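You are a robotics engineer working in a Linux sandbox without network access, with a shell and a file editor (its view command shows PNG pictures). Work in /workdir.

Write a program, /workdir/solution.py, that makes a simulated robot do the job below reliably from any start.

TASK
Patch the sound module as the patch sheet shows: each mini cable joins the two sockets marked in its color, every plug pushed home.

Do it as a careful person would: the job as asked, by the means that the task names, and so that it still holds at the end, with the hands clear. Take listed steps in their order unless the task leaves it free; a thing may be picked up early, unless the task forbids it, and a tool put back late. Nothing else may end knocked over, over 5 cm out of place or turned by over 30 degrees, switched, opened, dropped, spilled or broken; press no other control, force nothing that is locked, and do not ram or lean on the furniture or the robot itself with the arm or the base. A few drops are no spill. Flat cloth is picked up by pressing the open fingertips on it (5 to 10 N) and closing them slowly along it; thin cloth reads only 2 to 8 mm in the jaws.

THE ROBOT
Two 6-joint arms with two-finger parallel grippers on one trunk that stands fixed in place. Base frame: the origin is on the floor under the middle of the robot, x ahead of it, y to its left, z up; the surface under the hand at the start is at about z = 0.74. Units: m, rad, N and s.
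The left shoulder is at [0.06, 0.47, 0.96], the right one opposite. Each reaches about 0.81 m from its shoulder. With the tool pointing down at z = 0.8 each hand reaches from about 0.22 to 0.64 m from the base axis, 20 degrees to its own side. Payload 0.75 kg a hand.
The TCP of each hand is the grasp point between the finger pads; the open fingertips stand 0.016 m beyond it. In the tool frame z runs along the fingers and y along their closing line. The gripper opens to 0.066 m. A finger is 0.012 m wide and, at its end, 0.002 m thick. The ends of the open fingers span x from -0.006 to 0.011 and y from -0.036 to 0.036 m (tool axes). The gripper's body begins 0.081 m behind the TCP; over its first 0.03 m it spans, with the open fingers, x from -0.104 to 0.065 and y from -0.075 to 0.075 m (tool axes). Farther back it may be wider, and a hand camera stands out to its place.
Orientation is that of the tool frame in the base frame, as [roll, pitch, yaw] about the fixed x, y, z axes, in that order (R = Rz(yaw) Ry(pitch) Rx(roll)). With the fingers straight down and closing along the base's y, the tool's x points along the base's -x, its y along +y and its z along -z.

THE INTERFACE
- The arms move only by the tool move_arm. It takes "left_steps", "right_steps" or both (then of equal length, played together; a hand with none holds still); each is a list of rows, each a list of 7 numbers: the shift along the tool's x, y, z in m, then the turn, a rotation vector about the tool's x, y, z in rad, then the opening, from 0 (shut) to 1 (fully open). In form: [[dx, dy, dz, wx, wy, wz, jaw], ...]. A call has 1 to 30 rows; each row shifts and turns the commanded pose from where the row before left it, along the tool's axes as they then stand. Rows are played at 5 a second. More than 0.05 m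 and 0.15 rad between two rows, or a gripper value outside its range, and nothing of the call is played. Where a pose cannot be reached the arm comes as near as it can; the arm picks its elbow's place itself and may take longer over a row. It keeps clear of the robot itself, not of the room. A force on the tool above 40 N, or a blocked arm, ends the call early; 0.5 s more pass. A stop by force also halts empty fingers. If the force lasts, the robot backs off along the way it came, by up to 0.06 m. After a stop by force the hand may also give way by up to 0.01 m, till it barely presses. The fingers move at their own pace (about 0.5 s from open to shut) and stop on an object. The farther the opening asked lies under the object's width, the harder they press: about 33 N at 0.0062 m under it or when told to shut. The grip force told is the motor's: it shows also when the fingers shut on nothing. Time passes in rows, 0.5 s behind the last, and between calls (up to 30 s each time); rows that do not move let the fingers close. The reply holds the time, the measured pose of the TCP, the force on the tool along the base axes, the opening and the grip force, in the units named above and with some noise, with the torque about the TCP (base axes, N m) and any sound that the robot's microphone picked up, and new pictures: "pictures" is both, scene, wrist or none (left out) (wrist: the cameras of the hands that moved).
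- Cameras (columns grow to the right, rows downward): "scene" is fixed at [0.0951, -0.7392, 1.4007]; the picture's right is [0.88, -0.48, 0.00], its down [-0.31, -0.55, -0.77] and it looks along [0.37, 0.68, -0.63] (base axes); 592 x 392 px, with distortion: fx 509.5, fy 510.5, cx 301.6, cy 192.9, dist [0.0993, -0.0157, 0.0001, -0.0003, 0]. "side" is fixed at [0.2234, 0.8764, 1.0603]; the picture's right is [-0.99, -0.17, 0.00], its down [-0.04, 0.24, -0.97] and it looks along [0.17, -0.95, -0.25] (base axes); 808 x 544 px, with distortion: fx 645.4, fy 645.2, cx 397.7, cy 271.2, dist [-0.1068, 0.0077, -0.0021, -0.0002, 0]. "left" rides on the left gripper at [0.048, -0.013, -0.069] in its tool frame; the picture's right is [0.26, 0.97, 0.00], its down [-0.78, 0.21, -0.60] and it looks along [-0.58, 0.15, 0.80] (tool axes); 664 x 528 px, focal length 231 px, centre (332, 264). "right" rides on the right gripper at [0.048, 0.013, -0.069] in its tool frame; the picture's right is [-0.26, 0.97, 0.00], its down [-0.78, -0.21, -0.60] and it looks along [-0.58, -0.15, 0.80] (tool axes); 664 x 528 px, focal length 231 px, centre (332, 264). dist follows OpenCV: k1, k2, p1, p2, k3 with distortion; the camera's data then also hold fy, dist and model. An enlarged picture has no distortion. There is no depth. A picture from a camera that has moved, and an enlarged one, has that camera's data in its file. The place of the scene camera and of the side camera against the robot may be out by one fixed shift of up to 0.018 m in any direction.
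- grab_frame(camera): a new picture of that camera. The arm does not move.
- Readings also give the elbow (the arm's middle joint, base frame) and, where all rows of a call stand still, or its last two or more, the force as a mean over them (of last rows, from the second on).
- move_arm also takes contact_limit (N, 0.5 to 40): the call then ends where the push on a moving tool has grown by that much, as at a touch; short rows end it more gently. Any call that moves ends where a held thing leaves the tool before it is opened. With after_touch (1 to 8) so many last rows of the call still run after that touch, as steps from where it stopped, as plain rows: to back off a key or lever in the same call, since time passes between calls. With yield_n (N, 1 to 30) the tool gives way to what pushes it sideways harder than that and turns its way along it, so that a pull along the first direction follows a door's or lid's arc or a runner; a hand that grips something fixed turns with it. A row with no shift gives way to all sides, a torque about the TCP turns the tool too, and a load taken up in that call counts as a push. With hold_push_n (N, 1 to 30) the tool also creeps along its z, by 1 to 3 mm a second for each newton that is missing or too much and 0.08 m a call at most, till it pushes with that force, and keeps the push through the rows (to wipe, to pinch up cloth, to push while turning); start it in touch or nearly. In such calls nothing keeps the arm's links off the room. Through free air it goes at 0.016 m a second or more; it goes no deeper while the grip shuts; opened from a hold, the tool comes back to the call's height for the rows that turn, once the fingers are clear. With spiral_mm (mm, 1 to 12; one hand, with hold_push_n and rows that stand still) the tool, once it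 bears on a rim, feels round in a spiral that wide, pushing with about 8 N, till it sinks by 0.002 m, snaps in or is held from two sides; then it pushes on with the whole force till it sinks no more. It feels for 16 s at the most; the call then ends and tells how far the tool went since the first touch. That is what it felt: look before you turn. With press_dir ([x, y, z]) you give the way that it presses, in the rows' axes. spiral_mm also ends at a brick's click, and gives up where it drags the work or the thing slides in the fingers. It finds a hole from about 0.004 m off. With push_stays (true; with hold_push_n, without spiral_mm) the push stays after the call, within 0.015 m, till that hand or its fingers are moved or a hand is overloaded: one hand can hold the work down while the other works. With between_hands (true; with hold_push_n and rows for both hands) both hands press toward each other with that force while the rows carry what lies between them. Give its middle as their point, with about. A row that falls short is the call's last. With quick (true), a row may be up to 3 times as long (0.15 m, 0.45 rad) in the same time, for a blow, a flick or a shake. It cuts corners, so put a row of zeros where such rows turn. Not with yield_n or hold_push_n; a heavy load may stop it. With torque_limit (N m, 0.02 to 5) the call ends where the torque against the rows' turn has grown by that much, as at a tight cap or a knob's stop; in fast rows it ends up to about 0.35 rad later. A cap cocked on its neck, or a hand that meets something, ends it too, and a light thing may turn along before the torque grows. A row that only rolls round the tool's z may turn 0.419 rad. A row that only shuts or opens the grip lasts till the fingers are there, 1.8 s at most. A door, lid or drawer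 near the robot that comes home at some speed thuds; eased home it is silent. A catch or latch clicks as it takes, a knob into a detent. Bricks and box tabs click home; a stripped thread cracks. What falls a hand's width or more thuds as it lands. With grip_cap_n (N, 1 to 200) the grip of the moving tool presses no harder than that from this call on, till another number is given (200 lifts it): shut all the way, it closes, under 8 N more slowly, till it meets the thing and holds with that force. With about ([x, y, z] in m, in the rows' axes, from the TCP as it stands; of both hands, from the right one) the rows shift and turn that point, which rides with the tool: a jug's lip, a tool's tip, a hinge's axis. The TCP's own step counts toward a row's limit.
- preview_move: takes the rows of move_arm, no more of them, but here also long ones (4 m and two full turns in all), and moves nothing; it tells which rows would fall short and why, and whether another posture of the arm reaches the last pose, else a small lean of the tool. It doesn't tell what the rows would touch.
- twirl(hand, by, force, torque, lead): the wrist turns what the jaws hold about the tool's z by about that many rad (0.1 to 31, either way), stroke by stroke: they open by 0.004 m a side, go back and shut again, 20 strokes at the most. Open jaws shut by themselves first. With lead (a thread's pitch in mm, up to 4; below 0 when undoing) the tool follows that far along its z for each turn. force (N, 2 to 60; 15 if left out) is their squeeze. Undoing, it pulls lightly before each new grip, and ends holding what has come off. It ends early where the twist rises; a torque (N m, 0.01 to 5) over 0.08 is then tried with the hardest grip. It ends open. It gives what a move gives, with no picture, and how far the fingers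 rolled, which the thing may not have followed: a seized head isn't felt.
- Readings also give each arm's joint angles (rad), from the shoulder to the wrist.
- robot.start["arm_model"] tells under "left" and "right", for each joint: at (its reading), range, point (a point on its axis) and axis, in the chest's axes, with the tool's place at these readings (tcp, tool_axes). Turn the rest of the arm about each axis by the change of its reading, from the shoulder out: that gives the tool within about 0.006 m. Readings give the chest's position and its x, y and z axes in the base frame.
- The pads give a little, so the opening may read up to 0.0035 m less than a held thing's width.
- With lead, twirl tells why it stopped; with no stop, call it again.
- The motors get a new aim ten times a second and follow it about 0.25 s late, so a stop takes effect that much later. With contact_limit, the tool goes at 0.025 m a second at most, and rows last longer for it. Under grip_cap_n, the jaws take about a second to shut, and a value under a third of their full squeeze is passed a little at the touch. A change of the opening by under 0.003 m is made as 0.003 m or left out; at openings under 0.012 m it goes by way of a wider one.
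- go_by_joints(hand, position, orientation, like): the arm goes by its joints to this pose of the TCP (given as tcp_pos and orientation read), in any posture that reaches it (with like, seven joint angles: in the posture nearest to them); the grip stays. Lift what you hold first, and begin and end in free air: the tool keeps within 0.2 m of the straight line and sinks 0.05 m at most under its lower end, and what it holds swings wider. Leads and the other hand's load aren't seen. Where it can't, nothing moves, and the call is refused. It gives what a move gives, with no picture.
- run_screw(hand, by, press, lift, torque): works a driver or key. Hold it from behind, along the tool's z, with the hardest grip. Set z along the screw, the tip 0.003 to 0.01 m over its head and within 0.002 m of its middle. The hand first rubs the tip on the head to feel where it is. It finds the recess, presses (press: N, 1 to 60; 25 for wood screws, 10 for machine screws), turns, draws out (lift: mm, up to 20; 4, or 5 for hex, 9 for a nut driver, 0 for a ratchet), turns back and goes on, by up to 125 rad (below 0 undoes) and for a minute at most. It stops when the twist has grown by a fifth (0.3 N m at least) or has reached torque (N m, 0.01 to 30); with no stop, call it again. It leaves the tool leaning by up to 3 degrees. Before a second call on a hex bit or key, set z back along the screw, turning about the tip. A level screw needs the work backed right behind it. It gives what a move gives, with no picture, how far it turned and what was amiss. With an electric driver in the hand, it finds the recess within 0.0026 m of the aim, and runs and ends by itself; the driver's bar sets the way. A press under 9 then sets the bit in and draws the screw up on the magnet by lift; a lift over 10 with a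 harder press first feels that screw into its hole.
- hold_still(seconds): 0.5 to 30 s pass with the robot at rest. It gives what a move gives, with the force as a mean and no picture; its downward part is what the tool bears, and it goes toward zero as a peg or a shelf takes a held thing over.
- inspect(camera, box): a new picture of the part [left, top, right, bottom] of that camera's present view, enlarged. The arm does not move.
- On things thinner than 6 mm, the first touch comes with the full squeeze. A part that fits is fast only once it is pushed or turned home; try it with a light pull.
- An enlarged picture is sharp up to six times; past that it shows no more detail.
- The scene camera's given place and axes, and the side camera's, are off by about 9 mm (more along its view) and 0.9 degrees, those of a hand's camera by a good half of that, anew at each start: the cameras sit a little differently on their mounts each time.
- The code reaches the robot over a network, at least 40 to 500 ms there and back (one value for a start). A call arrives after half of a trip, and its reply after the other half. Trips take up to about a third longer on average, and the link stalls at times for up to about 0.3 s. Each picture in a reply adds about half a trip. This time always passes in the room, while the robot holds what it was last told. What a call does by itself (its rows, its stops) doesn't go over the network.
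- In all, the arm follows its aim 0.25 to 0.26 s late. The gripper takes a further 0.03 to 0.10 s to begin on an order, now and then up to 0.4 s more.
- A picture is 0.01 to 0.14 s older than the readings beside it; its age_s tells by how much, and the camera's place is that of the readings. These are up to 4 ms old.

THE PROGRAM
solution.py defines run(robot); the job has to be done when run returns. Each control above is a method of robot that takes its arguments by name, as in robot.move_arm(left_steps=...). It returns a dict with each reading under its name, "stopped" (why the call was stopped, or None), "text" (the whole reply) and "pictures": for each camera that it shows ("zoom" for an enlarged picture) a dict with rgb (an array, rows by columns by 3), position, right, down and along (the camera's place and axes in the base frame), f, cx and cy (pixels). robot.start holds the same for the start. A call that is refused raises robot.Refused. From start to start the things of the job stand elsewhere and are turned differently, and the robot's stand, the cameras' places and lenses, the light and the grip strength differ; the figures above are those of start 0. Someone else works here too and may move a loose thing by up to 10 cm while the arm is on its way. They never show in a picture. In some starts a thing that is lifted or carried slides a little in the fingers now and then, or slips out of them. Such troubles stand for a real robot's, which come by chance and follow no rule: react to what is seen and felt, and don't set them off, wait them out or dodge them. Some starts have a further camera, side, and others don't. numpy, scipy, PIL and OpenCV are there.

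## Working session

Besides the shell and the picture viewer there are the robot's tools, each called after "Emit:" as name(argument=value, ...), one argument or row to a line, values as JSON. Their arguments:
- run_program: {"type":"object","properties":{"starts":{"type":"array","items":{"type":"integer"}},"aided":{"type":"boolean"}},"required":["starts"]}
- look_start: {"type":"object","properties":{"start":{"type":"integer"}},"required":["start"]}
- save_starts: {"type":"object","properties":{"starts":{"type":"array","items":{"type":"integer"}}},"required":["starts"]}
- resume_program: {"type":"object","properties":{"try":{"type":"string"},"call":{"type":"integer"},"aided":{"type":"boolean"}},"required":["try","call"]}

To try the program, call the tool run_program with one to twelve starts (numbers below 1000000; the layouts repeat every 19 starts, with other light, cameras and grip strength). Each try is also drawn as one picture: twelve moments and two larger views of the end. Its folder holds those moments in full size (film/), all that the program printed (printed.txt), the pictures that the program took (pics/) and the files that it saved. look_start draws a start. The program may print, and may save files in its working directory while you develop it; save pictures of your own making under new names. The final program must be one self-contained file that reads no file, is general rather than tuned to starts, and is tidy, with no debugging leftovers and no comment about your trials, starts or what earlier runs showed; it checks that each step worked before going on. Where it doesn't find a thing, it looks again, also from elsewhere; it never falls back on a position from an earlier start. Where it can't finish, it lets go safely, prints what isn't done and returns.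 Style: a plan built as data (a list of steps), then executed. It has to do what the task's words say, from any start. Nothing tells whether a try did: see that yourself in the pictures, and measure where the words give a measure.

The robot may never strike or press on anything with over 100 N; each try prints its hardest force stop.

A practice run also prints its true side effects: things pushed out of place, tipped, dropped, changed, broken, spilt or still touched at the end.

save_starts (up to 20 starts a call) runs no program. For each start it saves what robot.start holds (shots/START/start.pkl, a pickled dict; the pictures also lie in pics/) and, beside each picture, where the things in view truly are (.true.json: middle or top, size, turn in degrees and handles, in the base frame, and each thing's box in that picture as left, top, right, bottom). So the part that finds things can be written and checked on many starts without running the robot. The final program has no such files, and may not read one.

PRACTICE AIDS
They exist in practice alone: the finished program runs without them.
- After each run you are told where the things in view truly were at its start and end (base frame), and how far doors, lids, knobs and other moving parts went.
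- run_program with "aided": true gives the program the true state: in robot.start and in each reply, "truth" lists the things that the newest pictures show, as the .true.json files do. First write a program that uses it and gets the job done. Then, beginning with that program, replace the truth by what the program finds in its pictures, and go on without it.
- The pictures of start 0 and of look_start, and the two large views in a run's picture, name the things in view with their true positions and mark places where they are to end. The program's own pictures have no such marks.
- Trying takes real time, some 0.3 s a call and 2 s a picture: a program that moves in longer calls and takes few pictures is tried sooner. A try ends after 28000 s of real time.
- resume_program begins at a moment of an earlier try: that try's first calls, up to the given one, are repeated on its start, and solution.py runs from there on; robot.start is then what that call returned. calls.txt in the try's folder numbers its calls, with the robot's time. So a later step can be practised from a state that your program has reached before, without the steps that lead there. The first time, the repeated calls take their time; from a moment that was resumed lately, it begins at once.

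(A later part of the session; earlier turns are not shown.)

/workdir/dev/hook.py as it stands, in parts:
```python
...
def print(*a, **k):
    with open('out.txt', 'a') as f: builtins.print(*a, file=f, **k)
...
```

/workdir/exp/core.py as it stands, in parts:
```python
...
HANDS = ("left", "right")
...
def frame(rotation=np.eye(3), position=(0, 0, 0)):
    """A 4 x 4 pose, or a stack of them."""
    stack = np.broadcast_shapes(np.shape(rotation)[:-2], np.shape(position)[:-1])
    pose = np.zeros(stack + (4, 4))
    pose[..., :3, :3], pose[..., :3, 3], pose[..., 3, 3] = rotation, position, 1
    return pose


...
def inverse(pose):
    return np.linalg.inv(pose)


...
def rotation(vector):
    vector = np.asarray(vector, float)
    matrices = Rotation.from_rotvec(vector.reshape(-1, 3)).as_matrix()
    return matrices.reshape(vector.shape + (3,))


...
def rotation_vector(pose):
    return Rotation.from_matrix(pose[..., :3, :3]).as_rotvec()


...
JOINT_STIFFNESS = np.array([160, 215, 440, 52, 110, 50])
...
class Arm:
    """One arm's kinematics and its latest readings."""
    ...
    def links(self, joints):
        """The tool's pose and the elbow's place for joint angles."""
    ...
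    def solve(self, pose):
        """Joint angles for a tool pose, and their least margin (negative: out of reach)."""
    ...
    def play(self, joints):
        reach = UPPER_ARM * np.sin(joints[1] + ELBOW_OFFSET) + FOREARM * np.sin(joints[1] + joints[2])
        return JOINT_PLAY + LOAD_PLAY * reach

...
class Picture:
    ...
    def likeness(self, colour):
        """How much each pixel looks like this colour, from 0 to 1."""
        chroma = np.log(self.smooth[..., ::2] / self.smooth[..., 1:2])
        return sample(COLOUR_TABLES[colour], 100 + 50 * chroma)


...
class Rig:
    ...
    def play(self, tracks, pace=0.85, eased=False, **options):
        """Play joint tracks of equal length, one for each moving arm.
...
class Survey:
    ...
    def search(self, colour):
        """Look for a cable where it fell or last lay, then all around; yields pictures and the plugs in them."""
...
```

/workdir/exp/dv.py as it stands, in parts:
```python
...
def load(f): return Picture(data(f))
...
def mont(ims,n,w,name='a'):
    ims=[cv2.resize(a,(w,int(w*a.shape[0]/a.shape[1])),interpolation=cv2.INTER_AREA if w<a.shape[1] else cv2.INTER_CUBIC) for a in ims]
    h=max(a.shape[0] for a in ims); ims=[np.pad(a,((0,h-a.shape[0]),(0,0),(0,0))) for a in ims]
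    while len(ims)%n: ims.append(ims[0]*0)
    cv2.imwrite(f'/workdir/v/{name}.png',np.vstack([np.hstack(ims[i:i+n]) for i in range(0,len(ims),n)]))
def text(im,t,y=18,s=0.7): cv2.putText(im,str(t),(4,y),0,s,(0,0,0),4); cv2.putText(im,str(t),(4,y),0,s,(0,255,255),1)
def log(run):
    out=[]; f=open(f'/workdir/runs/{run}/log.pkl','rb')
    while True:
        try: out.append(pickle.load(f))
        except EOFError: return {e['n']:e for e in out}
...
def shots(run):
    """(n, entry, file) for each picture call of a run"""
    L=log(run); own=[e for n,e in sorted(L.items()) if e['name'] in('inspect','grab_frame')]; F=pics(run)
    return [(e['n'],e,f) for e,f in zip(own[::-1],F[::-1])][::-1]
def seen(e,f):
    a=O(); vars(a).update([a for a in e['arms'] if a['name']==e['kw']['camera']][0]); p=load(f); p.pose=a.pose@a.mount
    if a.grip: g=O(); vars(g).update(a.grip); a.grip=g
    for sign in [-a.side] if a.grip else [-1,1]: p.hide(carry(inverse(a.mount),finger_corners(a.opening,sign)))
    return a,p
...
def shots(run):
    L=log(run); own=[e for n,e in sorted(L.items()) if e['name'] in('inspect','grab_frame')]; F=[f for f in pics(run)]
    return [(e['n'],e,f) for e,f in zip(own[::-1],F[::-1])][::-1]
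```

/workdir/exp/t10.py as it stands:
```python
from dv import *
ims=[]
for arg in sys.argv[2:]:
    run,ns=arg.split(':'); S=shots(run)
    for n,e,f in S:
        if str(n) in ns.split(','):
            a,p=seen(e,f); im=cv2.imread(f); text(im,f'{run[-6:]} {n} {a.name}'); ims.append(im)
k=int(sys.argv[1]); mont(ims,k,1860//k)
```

View /workdir/v/a.png

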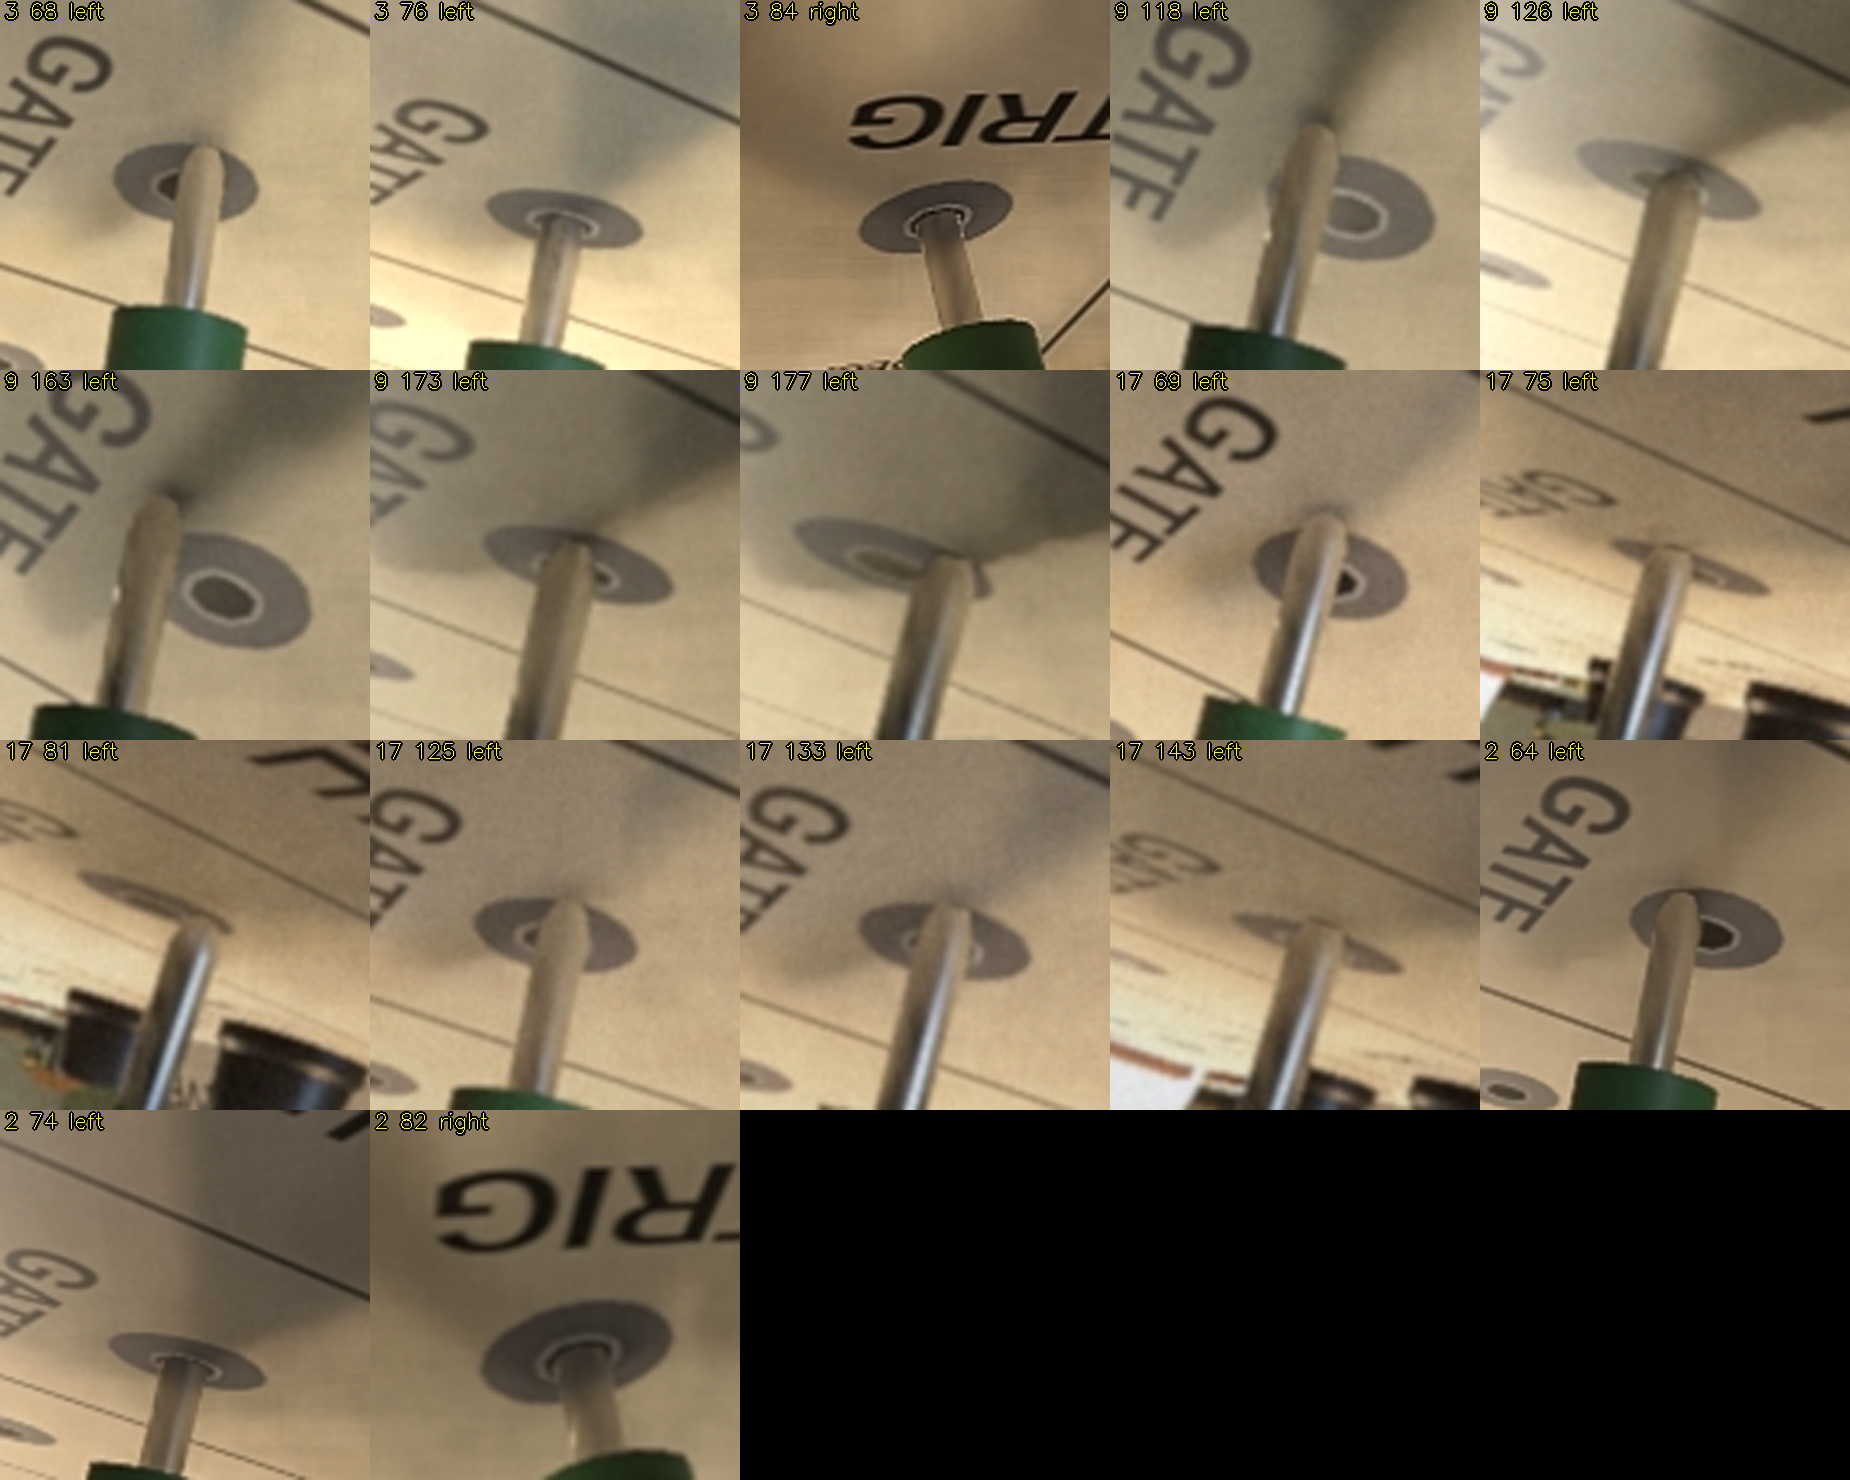

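```bash
cd /workdir; for r in 026_start0 026_start1 026_start3 025_start0 025_start1 025_start3; do echo == $r; cut -c1-110 runs/$r/out.txt | awk '/\] (enter|insert)/{print; next} /peck/{p=$0; f=1; next} f&&/^   pin/{print p " -> " $0; f=0}' | sed -E 's/ +/ /g' | cut -c1-140; done; sed -n '/def peck/,/def enter/p' src_026/j_socket.py
```

```text
== 026_start0
[54 t=73 cpu=5] enter ('left', (1, 1), 48)
 peck [-1.3 18.7 -2.6 -7.5 -6.9 1.9] [ 1.3 27. 2.6 11.5 1.9 -5.9] -> pin [-0. -0.4 -3.2] [-0.2 -4. ] 152 0.5 [-3.1 0.5 4.5]
[65 t=81 cpu=6] enter ('right', (1, 2), 48)
 peck [ 1.1 18.2 -1.8 -13.1 -5.3 3.3] [-1.1 32.9 1.8 10.5 2.3 -1.1] -> pin [-0.7 2.1 0.4] [-1.9 -0.6] 155 0.81 [-3.9 -5.3 7.8]
 peck [-0.6 23.8 0.2 0.3 -0.6 2.3] [ 0.6 31.2 -0.2 2.1 5.6 -4.7] -> pin [-1.8 -0.5 -2.7] [-5.8 -0.5] 151 0.78 [0.8 0.7 4.9]
[243 t=263 cpu=15] enter ('left', (1, 0), 48)
 peck [ 4.2 22.1 -3.2 -1.6 4. 3.6] [-4.2 25.4 3.2 3.7 -1.1 -5.4] -> pin [-0.3 1.5 -3.6] [-1.3 -0.5] 236 0.64 [-0.4 0.4 4.9]
[254 t=271 cpu=16] enter ('right', (1, 3), 48)
 peck [-1.4 23.6 1.1 -9.7 -4.5 20.4] [ 1.4 30.1 -1.1 5.7 0.8 -16.4] -> pin [-0.9 -0.1 -2.9] [-0.8 -0.5] 148 0.76 [-0.3 -1. 3.5]
[321 t=365 cpu=20] enter ('left', (0, 3), 48)
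 peck [ -1.7 21.2 -0.6 19.5 4.5 -13.9] [ 1.7 31.3 0.6 -15.5 0.5 9.9] -> pin [-0.3 0. 0.2] [-1.1 1.2] 233 0.71 [-1.5 0.1 5.5]
 peck [-0.1 32.2 1.7 -1.7 0.4 2.7] [ 0.1 31.3 -1.7 -2.3 4.6 1.3] -> pin [-1.7 1. -2.4] [-6.6 2.1] 235 0.72 [-1. -0.3 5.6]
[346 t=384 cpu=22] enter ('right', (2, 4), 48)
== 026_start1
[55 t=77 cpu=5] enter ('left', (1, 1), 48)
[82 t=110 cpu=6] enter ('left', (1, 1), 48)
 peck [-0.6 12. 0.4 -8.3 -8.5 5.8] [ 0.6 30.5 -0.4 4.3 3.5 -1.8] -> pin [ 0.3 -0.1 -2.6] [-1. 0.1] 177 0.57 [0.3 2.5 3.2]
[93 t=118 cpu=7] enter ('right', (1, 2), 48)
 peck [-3.1 18.8 -6.1 -0.1 1.2 -7.5] [ 3.1 27.7 6.1 2.3 -1.8 5.3] -> pin [ 1.5 -1.2 -1.7] [ 2.3 -0.9] 120 0.72 [-2.6 -2.5 6.3]
 peck [ -1.9 32.8 -1.2 -16.2 -3.2 4.3] [ 1.9 29.3 1.2 12.2 -0.3 -0.3] -> pin [ 0.2 0.1 -1.5] [-5.3 -2.7] 130 0.79 [-3.3 -3.8 8.2]
 peck [ -1.6 28.4 0.1 -25.5 4. 19.7] [ 1.6 23. -0.1 22.8 -1.5 -17.7] -> pin [-1.5 -0.4 -4. ] [-6.5 -0.8] 144 0.83 [-0.4 -0.8 4.8]
[173 t=207 cpu=12] enter ('left', (1, 0), 48)
[199 t=240 cpu=14] enter ('left', (1, 0), 48)
 peck [-1.2 21.1 -2.7 -1.2 0.4 3.4] [ 1.2 32.2 2.7 -0.8 0.8 -0.5] -> pin [-1.1 1. -1.1] [0.1 1.1] 107 0.59 [-0.5 -0.1 3.9]
[210 t=247 cpu=15] enter ('right', (1, 3), 48)
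 peck [ 1.8 29.6 -0.4 -6.5 4.3 3.1] [-1.8 25.2 0.4 4.3 -7.6 -0.4] -> pin [-0.7 0.1 -4.6] [-0.9 -0.7] 158 0.8 [ 0. -0.4 7.6]
[270 t=329 cpu=18] enter ('left', (0, 3), 48)
[277 t=333 cpu=19] enter ('left', (0, 3), 48)
 peck [-0.2 12.7 -7.5 -2.5 4.6 4.4] [ 0.2 30. 7.5 -1.5 0.4 -2.4] -> pin [ 0.7 0. -1.5] [0.6 1.2] 149 0.55 [-0.1 5.5 4.1]
[292 t=344 cpu=21] enter ('right', (2, 4), 48)
 peck [ -2.3 29.1 -2.1 18.3 3.4 -14.3] [ 2.3 27.2 2.1 -14.3 -8.4 10.3] -> pin [ 0.5 0.2 -1.3] [-0.4 2.4] 103 0.47 [-1.2 0. 6.5]
[360 t=433 cpu=24] enter ('left', (0, 1), 48)
 peck [-0.6 13.2 -0.3 13.7 -0.1 -4.6] [ 0.6 32.7 0.3 -9.7 -4.6 0.6] -> pin [ 0.3 -1.1 0.6] [ 3.6 -0.2] 213 0.57 [-1. 2.6 7.3]
 peck [-1.9 34.7 0.1 8.4 7.2 -5.1] [ 1.9 24.9 -0.1 -10.9 -3.6 7.6] -> pin [-0.6 3.2 -4.1] [ 1.6 -1. ] 218 0.59 [-1.3 4.1 7.5]
[387 t=454 cpu=27] enter ('right', (1, 4), 48)
 peck [ 0.2 25.9 -2.7 14. -1.2 -9.1] [ -0.2 30.1 2.7 -18. -3.8 13.1] -> pin [ 0.6 0.7 -1.3] [-1.6 0. ] 165 0.49 [-1.7 0.1 4.8]
== 026_start3
[60 t=75 cpu=5] enter ('left', (1, 1), 48)
 peck [-0.4 23.2 -5.2 -7.3 -3.8 9.3] [ 0.4 25. 5.2 5.2 0.6 -7. ] -> pin [ 1. -0.9 -4.2] [-0.9 0.3] 234 0.7 [-1.3 2. 5.2]
[69 t=81 cpu=6] enter ('right', (1, 2), 48)
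 peck [ -0.3 17.5 -2.4 -16.8 -12.4 15.5] [ 0.3 30.6 2.4 14.2 7.4 -11.6] -> pin [0.5 1.8 0.1] [-2.5 -0.2] 137 0.71 [-4.5 -6.4 6.2]
[128 t=158 cpu=10] enter ('left', (1, 0), 48)
[150 t=188 cpu=11] enter ('left', (1, 0), 48)
 peck [ -0.8 25.7 -5.1 -11.5 3.7 0.3] [ 0.8 31.2 5.1 9.1 -0.5 1.7] -> pin [ 0.7 -1.8 0.5] [-2.4 1.4] 227 0.54 [-5.3 3.9 9.6]
 peck [ 0.1 23.3 -5.4 -4.5 -0.9 -4.5] [-0.1 32.5 5.4 8.5 -4.1 0.5] -> pin [ 1.5 -0.3 0.5] [-2.7 3.8] 209 0.5 [-5.9 2.7 9.7]
 peck [ 1.3 23.4 0.2 -9.8 -0.3 7.2] [-1.3 33.9 -0.2 5.8 -4.7 -3.2] -> pin [-0.7 3.2 -0.4] [-5.7 12.4] 211 0.51 [-4.8 2.7 8.7]
[185 t=213 cpu=14] enter ('right', (1, 3), 48)
 peck [ -1.1 19.6 -1.8 -10.6 -4.2 9.3] [ 1.1 28.2 1.8 8.3 1.2 -7.5] -> pin [-1.6 -0.5 -2.5] [-1.3 -1.1] 155 0.7 [-1. -2.6 4.1]
== 025_start0
== 025_start1
 peck [ 0. 29.9 -3.8 -8.7 -2. 7.3] [-0. 24.5 3.8 10.8 -0.8 -9. ] -> pin [ 0.2 0.1 -3.7] [-0.1 -0.7] 156 0.83 [-2.8 -1.4 5.1]
 peck [ 3.3 34.2 -7.1 3.8 15.7 1.8] [ -3.3 22. 7.1 -0.8 -10.7 -4.3] -> pin [ 1.1 -0.1 -2.4] [ 0.3 -1.9] 157 0.86 [-0.5 -1.5 3.7]
 peck [-0.3 20.8 -3. -5.5 -0.6 12.4] [ 0.3 33.5 3. 1.5 -2.5 -8.4] -> pin [-2.3 1.3 -0.9] [ 7.1 -2.4] 148 0.77 [-2.9 7.5 8.9]
 peck [-0.8 27.1 -5.7 12.8 2.6 -0.4] [ 0.8 23.5 5.7 -8.8 -5.4 -3.6] -> pin [-0.3 -0.1 -3.3] [1.4 1. ] 154 0.75 [-1.6 5.9 4.8]
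== 025_start3
 peck [ 0.4 14.5 -2.5 -14.8 -1.3 11.9] [-0.4 30.6 2.5 10.8 -1.9 -7.9] -> pin [-0.2 -0.1 -1.3] [-0.7 0.1] 154 0.8 [-3.1 -4.3 4.5]
 peck [-1.4 19.5 -2.2 4.8 4.4 -5.4] [ 1.4 29.2 2.2 -6.7 -3.3 7.1] -> pin [-1.4 0.1 -1.7] [-0.2 0.8] 120 0.76 [-1.3 1.1 4. ]
    def peck(self, arm, socket, aim):
        """Aim the tip with the wrist, then lower it with the shoulder alone: joints that rest add no play."""
        for left in range(5, -1, -1):
            way = aim - self.pin(arm, socket)[:3, 3]
            tip, rear = ((arm.slopes(point) @ self.world.panel[:3, :3]).T for point in on_axis(arm.grip.plug, np.array([0, 0.003])))
            turns = np.linalg.lstsq(np.vstack([tip * (SHOULDER + WRIST), (rear - tip) * WRIST]), np.r_[way, 0, 0, 0], rcond=None)[0]
            down = SHOULDER / -tip[2, 1]
            miss, height = way + tip @ down * way[2], min(-way[2], -tip[2, 1] * turns[1])
            print('      aim', (miss[:2] * 1e3).round(1), round(height * 1e3, 1), (turns * 1e3).round(1))  # DEV
            if not left or (height > 0.004 and length(miss) < 0.0008):
                break
            self.rig.nudge(arm, down * (height - HOVER) if height < 0.004 else turns * WRIST)
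            self.see_pin(arm, socket)
        q = arm.joints  # DEV
        self.rig.nudge(arm, down * (FREE_DEPTH - way[2]), free=False)
        print('      peck', ((arm.joints - q) * 1e3).round(1), (arm.lead * 1e3).round(1))  # DEV
        return self.see_pin(arm, socket)

    def enter(self, end):
```

```bash
cd /workdir/exp; python3 - <<'E'
from dv import *
for r in ['028_start10','028_start11','028_start12','028_start9','028_start0']:
    print(r,[(n,e['kw']['camera'][0]) for n,e,f in shots(r)][:60])
E
python3 t10.py 5 028_start11:9,11,13,15,23,27,29,31,34,36 028_start10:44,46,48,50,59,61,63,65,67,69
```

```text
028_start10 [(2, 'l'), (3, 'r'), (5, 'l'), (7, 'l'), (8, 'r'), (10, 'l'), (12, 'r'), (14, 'l'), (16, 'l'), (18, 'l'), (20, 'l'), (22, 'l'), (24, 'l'), (26, 'l'), (28, 'l'), (41, 'l'), (45, 'r'), (47, 'r'), (49, 'r'), (51, 'r'), (54, 'l'), (60, 'r'), (62, 'r'), (64, 'r'), (66, 'r'), (68, 'r'), (70, 'r'), (73, 'l'), (78, 'r'), (80, 'r'), (82, 'r'), (84, 'r'), (86, 'l')]
028_start11 [(2, 'l'), (3, 'r'), (5, 'r'), (7, 'l'), (8, 'r'), (10, 'l'), (12, 'l'), (14, 'l'), (16, 'l'), (24, 'l'), (27, 'r'), (29, 'r'), (31, 'r'), (34, 'r'), (36, 'r'), (38, 'r'), (41, 'l'), (46, 'r'), (48, 'r'), (50, 'r'), (52, 'l'), (58, 'r'), (60, 'r'), (62, 'r'), (65, 'r'), (67, 'r'), (69, 'r'), (72, 'l')]
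028_start12 [(2, 'l'), (3, 'r'), (5, 'r'), (7, 'l'), (8, 'r'), (10, 'l'), (12, 'l'), (14, 'l'), (16, 'l'), (18, 'l'), (20, 'l'), (22, 'l'), (24, 'l'), (26, 'l'), (34, 'l'), (37, 'r'), (39, 'r'), (41, 'r'), (43, 'r'), (45, 'r'), (47, 'r'), (50, 'r'), (53, 'l'), (56, 'l'), (58, 'l'), (60, 'l'), (62, 'l'), (64, 'l'), (66, 'l'), (68, 'l'), (70, 'l'), (72, 'l'), (74, 'l'), (76, 'l'), (78, 'l'), (82, 'r'), (85, 'l'), (87, 'l'), (89, 'l'), (92, 'l'), (94, 'l'), (96, 'l'), (98, 'l'), (100, 'l'), (102, 'l'), (104, 'l'), (106, 'l'), (109, 'l'), (112, 'l'), (115, 'l'), (117, 'l'), (119, 'l'), (121, 'l'), (123, 'l'), (125, 'l'), (127, 'l'), (129, 'l'), (132, 'l'), (135, 'l'), (136, 's')]
028_start9 [(2, 'l'), (3, 'r'), (5, 'l'), (7, 'l'), (8, 'r'), (10, 'l'), (12, 'l'), (14, 'l'), (16, 'l'), (18, 'l'), (26, 'l'), (29, 'r'), (31, 'r'), (33, 'r'), (35, 'r'), (37, 'r'), (39, 'r'), (41, 'r'), (43, 'r'), (45, 'r'), (47, 'r'), (49, 'r'), (51, 'l'), (56, 'r'), (58, 'r'), (60, 'r'), (62, 'r'), (64, 'r'), (66, 'r'), (68, 'r'), (71, 'r'), (74, 'r'), (77, 'r'), (79, 'r'), (81, 'r'), (83, 'r'), (86, 'r'), (89, 'l'), (92, 'l'), (94, 'l'), (96, 'l'), (98, 'l'), (100, 'l'), (102, 'l'), (105, 'l'), (107, 'l'), (108, 's'), (110, 'l'), (111, 'r'), (113, 'l'), (115, 'l'), (117, 'l'), (119, 'l'), (121, 'l'), (123, 'l'), (125, 'l'), (127, 'l'), (129, 'l'), (132, 'l'), (134, 'r')]
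028_start0 [(2, 'l'), (3, 'r'), (5, 'r'), (7, 'l'), (8, 'r'), (10, 'l'), (12, 'l'), (14, 'l'), (16, 'l'), (18, 'l'), (20, 'l'), (22, 'l'), (24, 'l'), (26, 'l'), (28, 'l'), (36, 'l'), (39, 'r'), (41, 'r'), (43, 'r'), (45, 'r'), (47, 'r'), (49, 'r'), (51, 'r'), (53, 'l'), (56, 'l'), (59, 'l'), (63, 'r'), (65, 'r'), (67, 'r'), (69, 'r'), (71, 'r'), (73, 'r'), (75, 'r'), (78, 'r'), (81, 'r'), (84, 'r'), (86, 'r'), (88, 'r'), (90, 'r'), (92, 'r'), (94, 'r'), (96, 'r'), (98, 'r'), (101, 'r'), (104, 'l'), (107, 'l'), (109, 'l'), (111, 'l'), (113, 'l'), (115, 'l'), (117, 'l'), (119, 'l'), (122, 'l'), (124, 'l'), (125, 's'), (127, 'l'), (128, 'r'), (130, 'l'), (132, 'l'), (134, 'l')]
```

View /workdir/v/a.png

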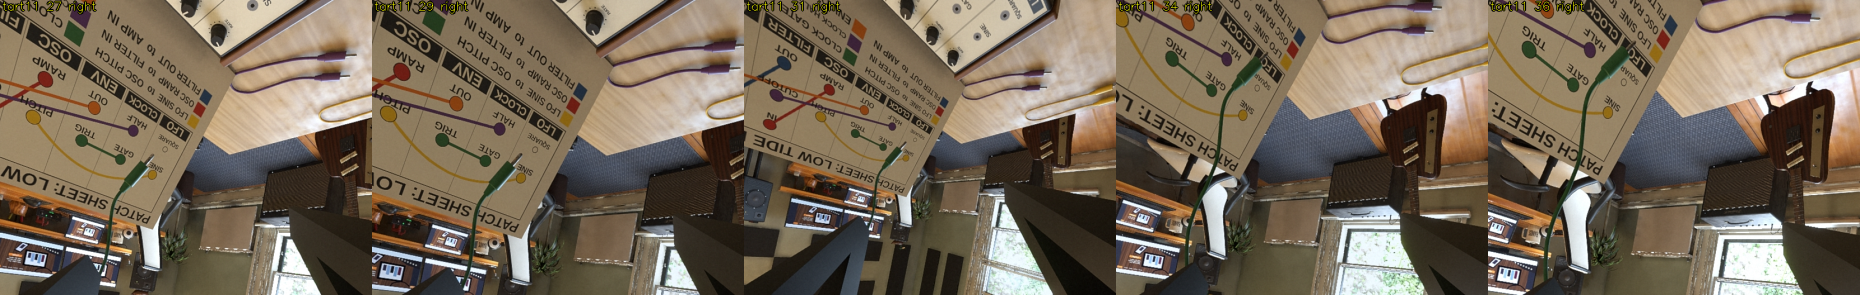

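```bash
cd /workdir/exp; cat > t33.py <<'E'
from dv import *
ims=[]
for arg in sys.argv[3:]:
    run,ns=arg.split(':'); S=shots(run)
    for n,e,f in S:
        if str(n) in ns.split(','):
            a,p=seen(e,f); im=cv2.imread(f); text(im,f'{run[9:]} {n} {a.name}',30,1); ims.append(im)
            ims.append(cv2.cvtColor((p.likeness(sys.argv[2])*255).astype(np.uint8),cv2.COLOR_GRAY2BGR))
k=int(sys.argv[1]); mont(ims,k,1800//k)
E
python3 t33.py 6 green 028_start11:24,27,41 028_start10:47,49,66 028_start12:34,58,85 028_start0:49,53,84
```

```text
(no output)
```

View /workdir/v/a.png

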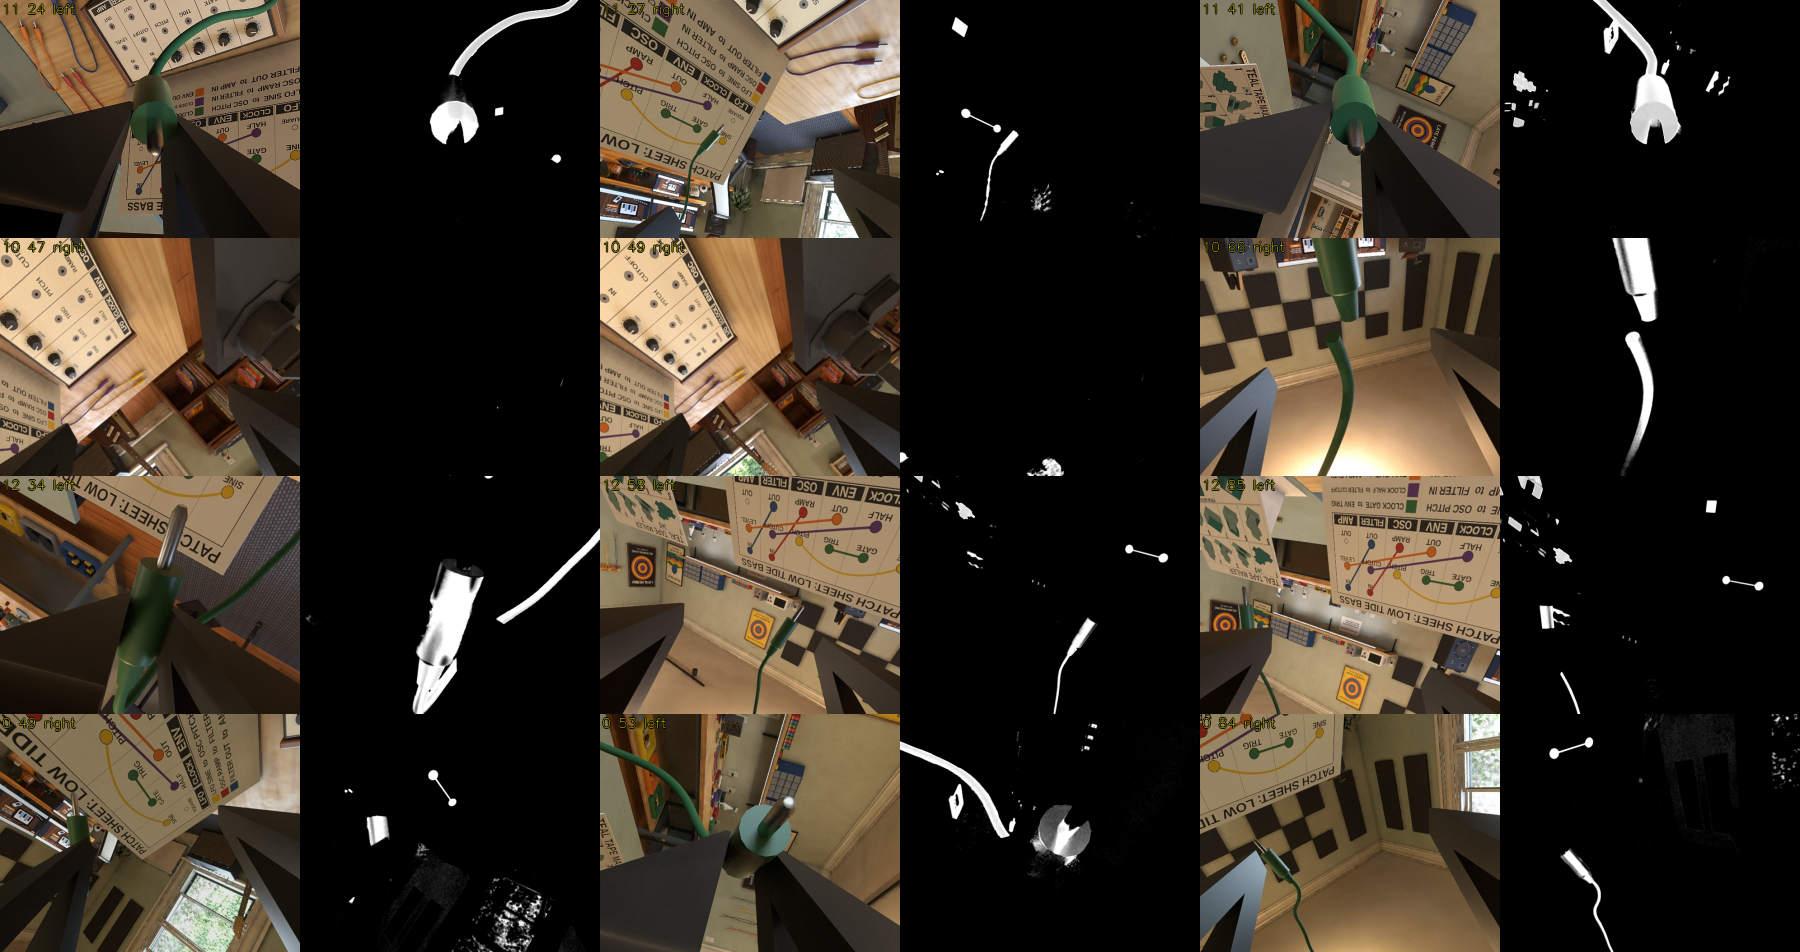

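```bash
cd /workdir/exp; cat > t34.py <<'E'
from dv import *
ims=[]
for run in sys.argv[1:]:
    L=log(run); S=shots(run)
    k=0
    for i,(n,e,f) in enumerate(S):
        if e['name']=='grab_frame' and 'contact_limit' in L[n-1]['kw'] and k<1:
            k+=1
            for n,e,f in S[i:i+3]:
                im=cv2.imread(f); text(im,f'{run[9:]} {n} {e["kw"]["camera"]}',30,1); ims.append(im)
mont(ims,6,305)
E
python3 t34.py 028_start12 028_start17 028_start3 028_start18 028_start7 028_start1 028_start2 028_start9
```

```text
(no output)
```

View /workdir/v/a.png

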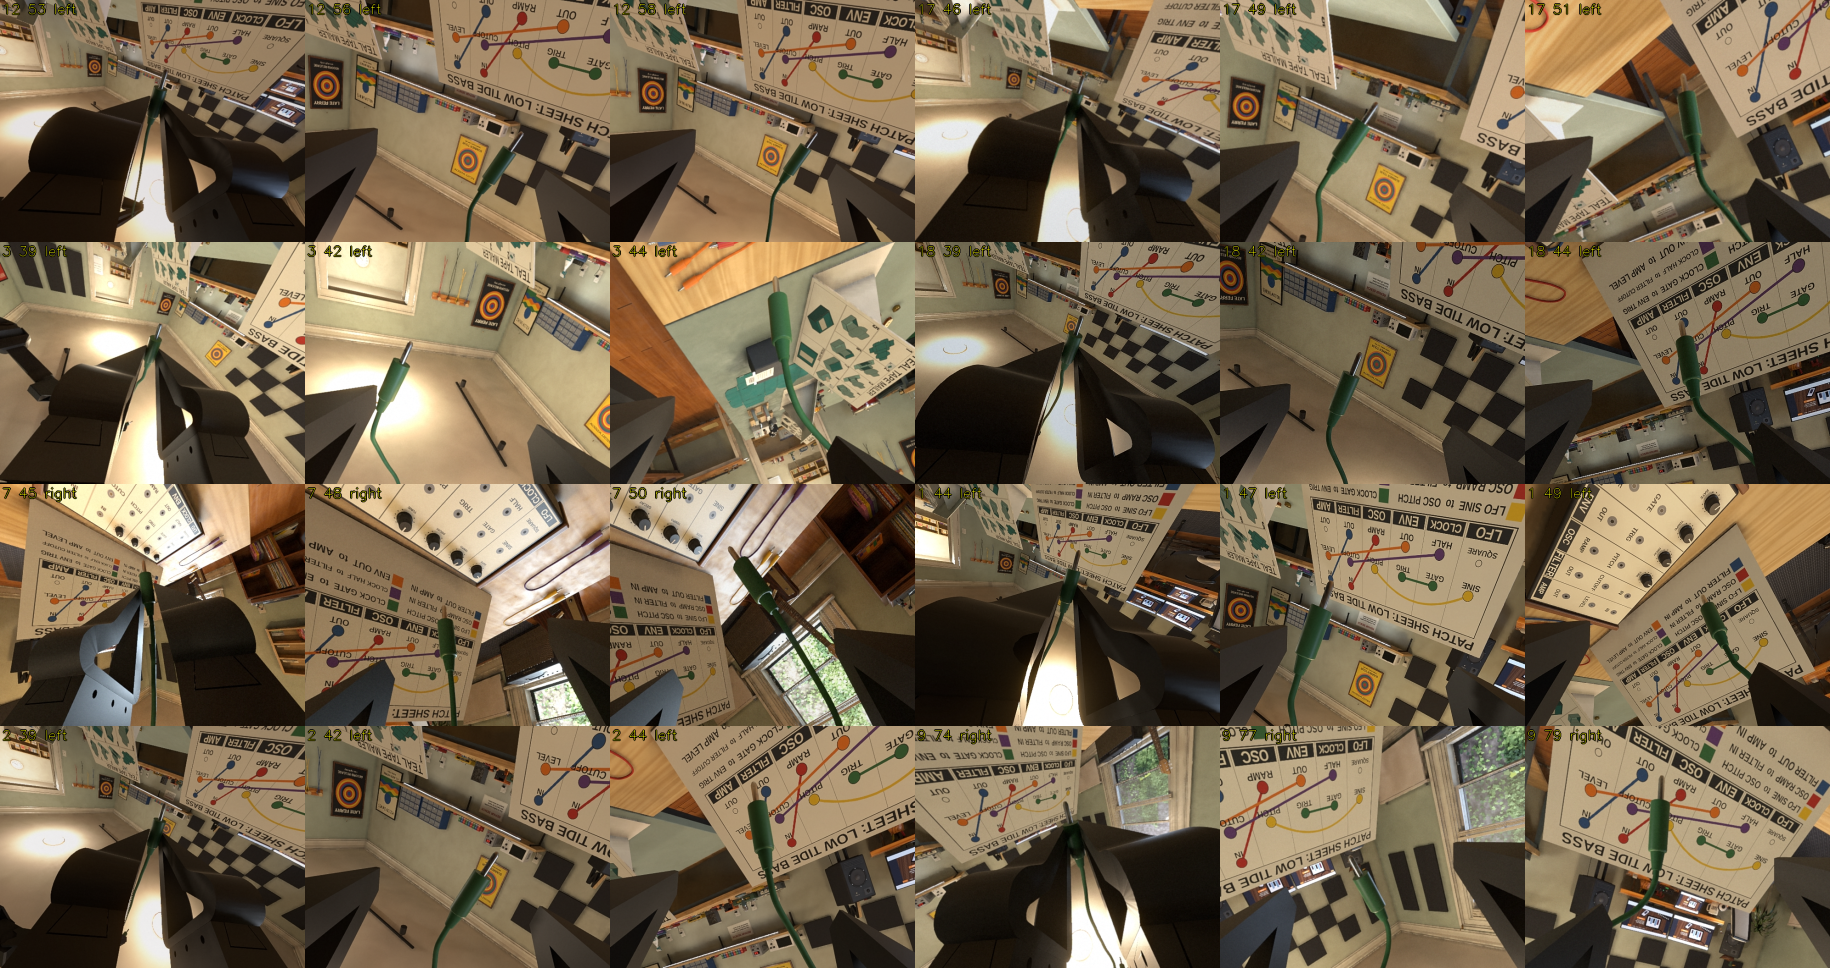

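```bash
cd /workdir/exp
cat > t35.py <<'E'
from dv import *
import re
def num(t,k): return np.array(json.loads(re.search(k+r': (\[.*?\])',t)[1]))
L=log('028_start3'); print(L[66]['text'])
arms=None
def mk(run):
    st=pickle.load(open(f'/workdir/runs/{run}/start.pkl','rb')); return {h:Arm(h,st) for h in HANDS}
def jac(a,q):
    P=a.links(q+1e-6*np.eye(7,6))[0]
    return np.c_[(P[:6,:3,3]-P[6,:3,3]),rotation_vector(P[:6]@inverse(P[6]))]/1e-6
D=[]
for s in [0,1,2,3,5,7,9,10,11,12,17,18]:
    run=f'028_start{s}'; L=log(run); A=mk(run); ns=sorted(L)
    for h in HANDS:
        a=A[h]; cmd=a.pose.copy(); prev=None
        for n in ns:
            e=L[n]; t=e['text']
            if h+'_tcp_pos' not in t: continue
            pose=frame(Rotation.from_euler('xyz',num(t,h+'_orientation')).as_matrix(),num(t,h+'_tcp_pos')); q=a.solve(pose)[0]
            rows=e['kw'].get(h+'_steps',[])
            for r in rows: cmd=cmd@frame(rotation(r[3:6]),r[:3])
            bad='stopped in row' in t or 'out of reach' in t
            if bad and rows: cmd=pose.copy()
            tau=jac(a,q)@np.r_[num(t,h+'_wrist_force'),num(t,h+'_moment')]
            nxt=L.get(n+1,e); st=[x for x in nxt['arms'] if x['name']==h][0]
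            D.append(dict(s=s,h=h,n=n,t=e['t'],q=q,cmd=a.solve(cmd)[0],tau=tau,lead=st['lead'],rows=len(rows),z=pose[2,3],bad=bad,grip=bool(st['grip']),pose=pose,play=a.play(q)))
pickle.dump(D,open('D28.pkl','wb'))
for d in D:
    if d['s']==3 and d['h']=='left' and 55<d['n']<80: print(d['n'],d['rows'],((d['cmd']-d['q'])*1e3).round(0),(d['lead']*1e3).round(0),(-d['tau']/JOINT_STIFFNESS*1e3).round(0))
E
python3 t35.py
```

```text
time: 89.3
left_tcp_pos: [0.4983, 0.1062, 0.8247]
left_orientation: [2.998, 0.682, 1.643]
left_wrist_force: [3.3, -1.9, -3.7]
left_moment: [-0.02, -0.08, 0.13]
left_opening: 0.0095
left_finger_force: 33.6
left_joint angles: [0.541, 0.656, 0.0, 1.571, 0.932, 0.562, -1.63]
left_elbow: [0.2569, 0.3509, 1.161]
right_tcp_pos: [0.4595, 0.0598, 0.884]
right_orientation: [3.078, 0.834, -2.718]
right_wrist_force: [0.3, -0.7, 1.1]
right_moment: [-0.08, 0.06, -0.06]
right_opening: 0.0093
right_finger_force: 32.9
right_joint angles: [1.038, 0.782, 0.0, 1.176, -0.778, 0.562, 1.126]
right_elbow: [0.1891, -0.2521, 1.1311]
left joints allow a turn about the tool's z of: [1.396, -4.712]
chest position: [-0.0002, 0.0, 0.9601]
chest axes: [[1.0, 0.0, 0.0], [0.0, 1.0, 0.0], [0.0, 0.0, 1.0]]
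58 4 [ -1.  13.  -7.   8. -10.  -8.] [ 1. 23. -7.  3. -5. -3.] [ 3. -0. -4. -5. -7. -0.]
60 2 [ -2.  16.   6.   5. -10.  -2.] [-1. 23.  7. -3. -5.  3.] [-5.  5.  2.  2.  2. -0.]
62 3 [ 0. 11. -3. 12. -9. -8.] [ 1. 21. -2.  5. -4. -2.] [ 2.  3. -1. -1. -6.  0.]
64 3 [ -0. -34.   0.  12.  -4.  -1.] [  1. -24.   1.   4.  -3.  -3.] [ 1. -6. -0.  1.  3.  1.]
66 3 [ -1. -31.  -1.  18.   6. -10.] [ -0. -21.   0.   6.   6.  -6.] [-3. -7.  0.  0.  6.  1.]
68 15 [ -1.  19.   9.   7. -12.  10.] [ -1.  29.  10.  -6. -11.  13.] [ 8. 15.  1.  6. -9.  2.]
70 5 [  1. -34.   9. -12.   1.  13.] [  1. -22.   9.  -4.   3.   4.] [-4. -6.  1.  1.  8. -1.]
72 3 [ 1. 13.  4.  2. -2.  6.] [-1. 22.  8. -2. -3.  2.] [-1.  4.  2.  3. -1. -0.]
74 3 [  1.  11.  -3.   2. -10.  -4.] [-0. 20. -0. -2. -7. -6.] [ 2.  3. -1. -2. -5.  0.]
76 15 [ 1. 16.  1. 13. -7. -1.] [-1. 25.  4.  8. -4. -3.] [-3. 13.  2.  5. -3.  1.]
78 0 [ 1. 17. -1. 16. -6. -3.] [-1. 25.  4.  8. -4. -3.] [ 3. 10.  1.  3. -5. -0.]
```

```bash
cd /workdir/exp; cat > t36.py <<'E'
from dv import *
D=pickle.load(open('D28.pkl','rb'))
im=np.full((1000,1800,3),255,np.uint8)
cols=[(0,0,255),(0,160,0),(255,0,0),(0,160,255),(200,0,200),(160,160,0),(0,0,0),(120,120,120),(0,80,160),(160,80,0),(80,0,160),(80,200,80)]
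S=sorted({d['s'] for d in D}); badseen=set()
for j in range(6):
    ox,oy=300+600*(j%3),250+500*(j//3); sx=6000 if j!=1 else 5000; sy=(80,40,50,400,200,400)[j]
    cv2.line(im,(ox-280,oy),(ox+280,oy),(0,0,0)); cv2.line(im,(ox,oy-230),(ox,oy+230),(0,0,0))
    for k in range(-4,5): cv2.line(im,(int(ox+k*.01*sx),oy-4),(int(ox+k*.01*sx),oy+4),(0,0,0))
    cv2.putText(im,f'q{j+1} tick 10mrad, top {230/sy:.2f} Nm',(ox-280,oy-215),0,.6,(0,0,0))
    badseen=set()
    for d in D:
        if d['bad']: badseen.add((d['s'],d['h']))
        if (d['s'],d['h']) in badseen or not d['rows'] or d['z']>.9: continue
        x,y=(d['cmd']-d['q'])[j]*sx,d['tau'][j]*sy
        if abs(x)<290 and abs(y)<240: cv2.circle(im,(int(ox+x),int(oy+y)),3,cols[S.index(d['s'])],-1 if d['h']=='left' else 1)
cv2.imwrite('../v/a.png',im)
E
python3 t36.py
```

```text
(no output)
```

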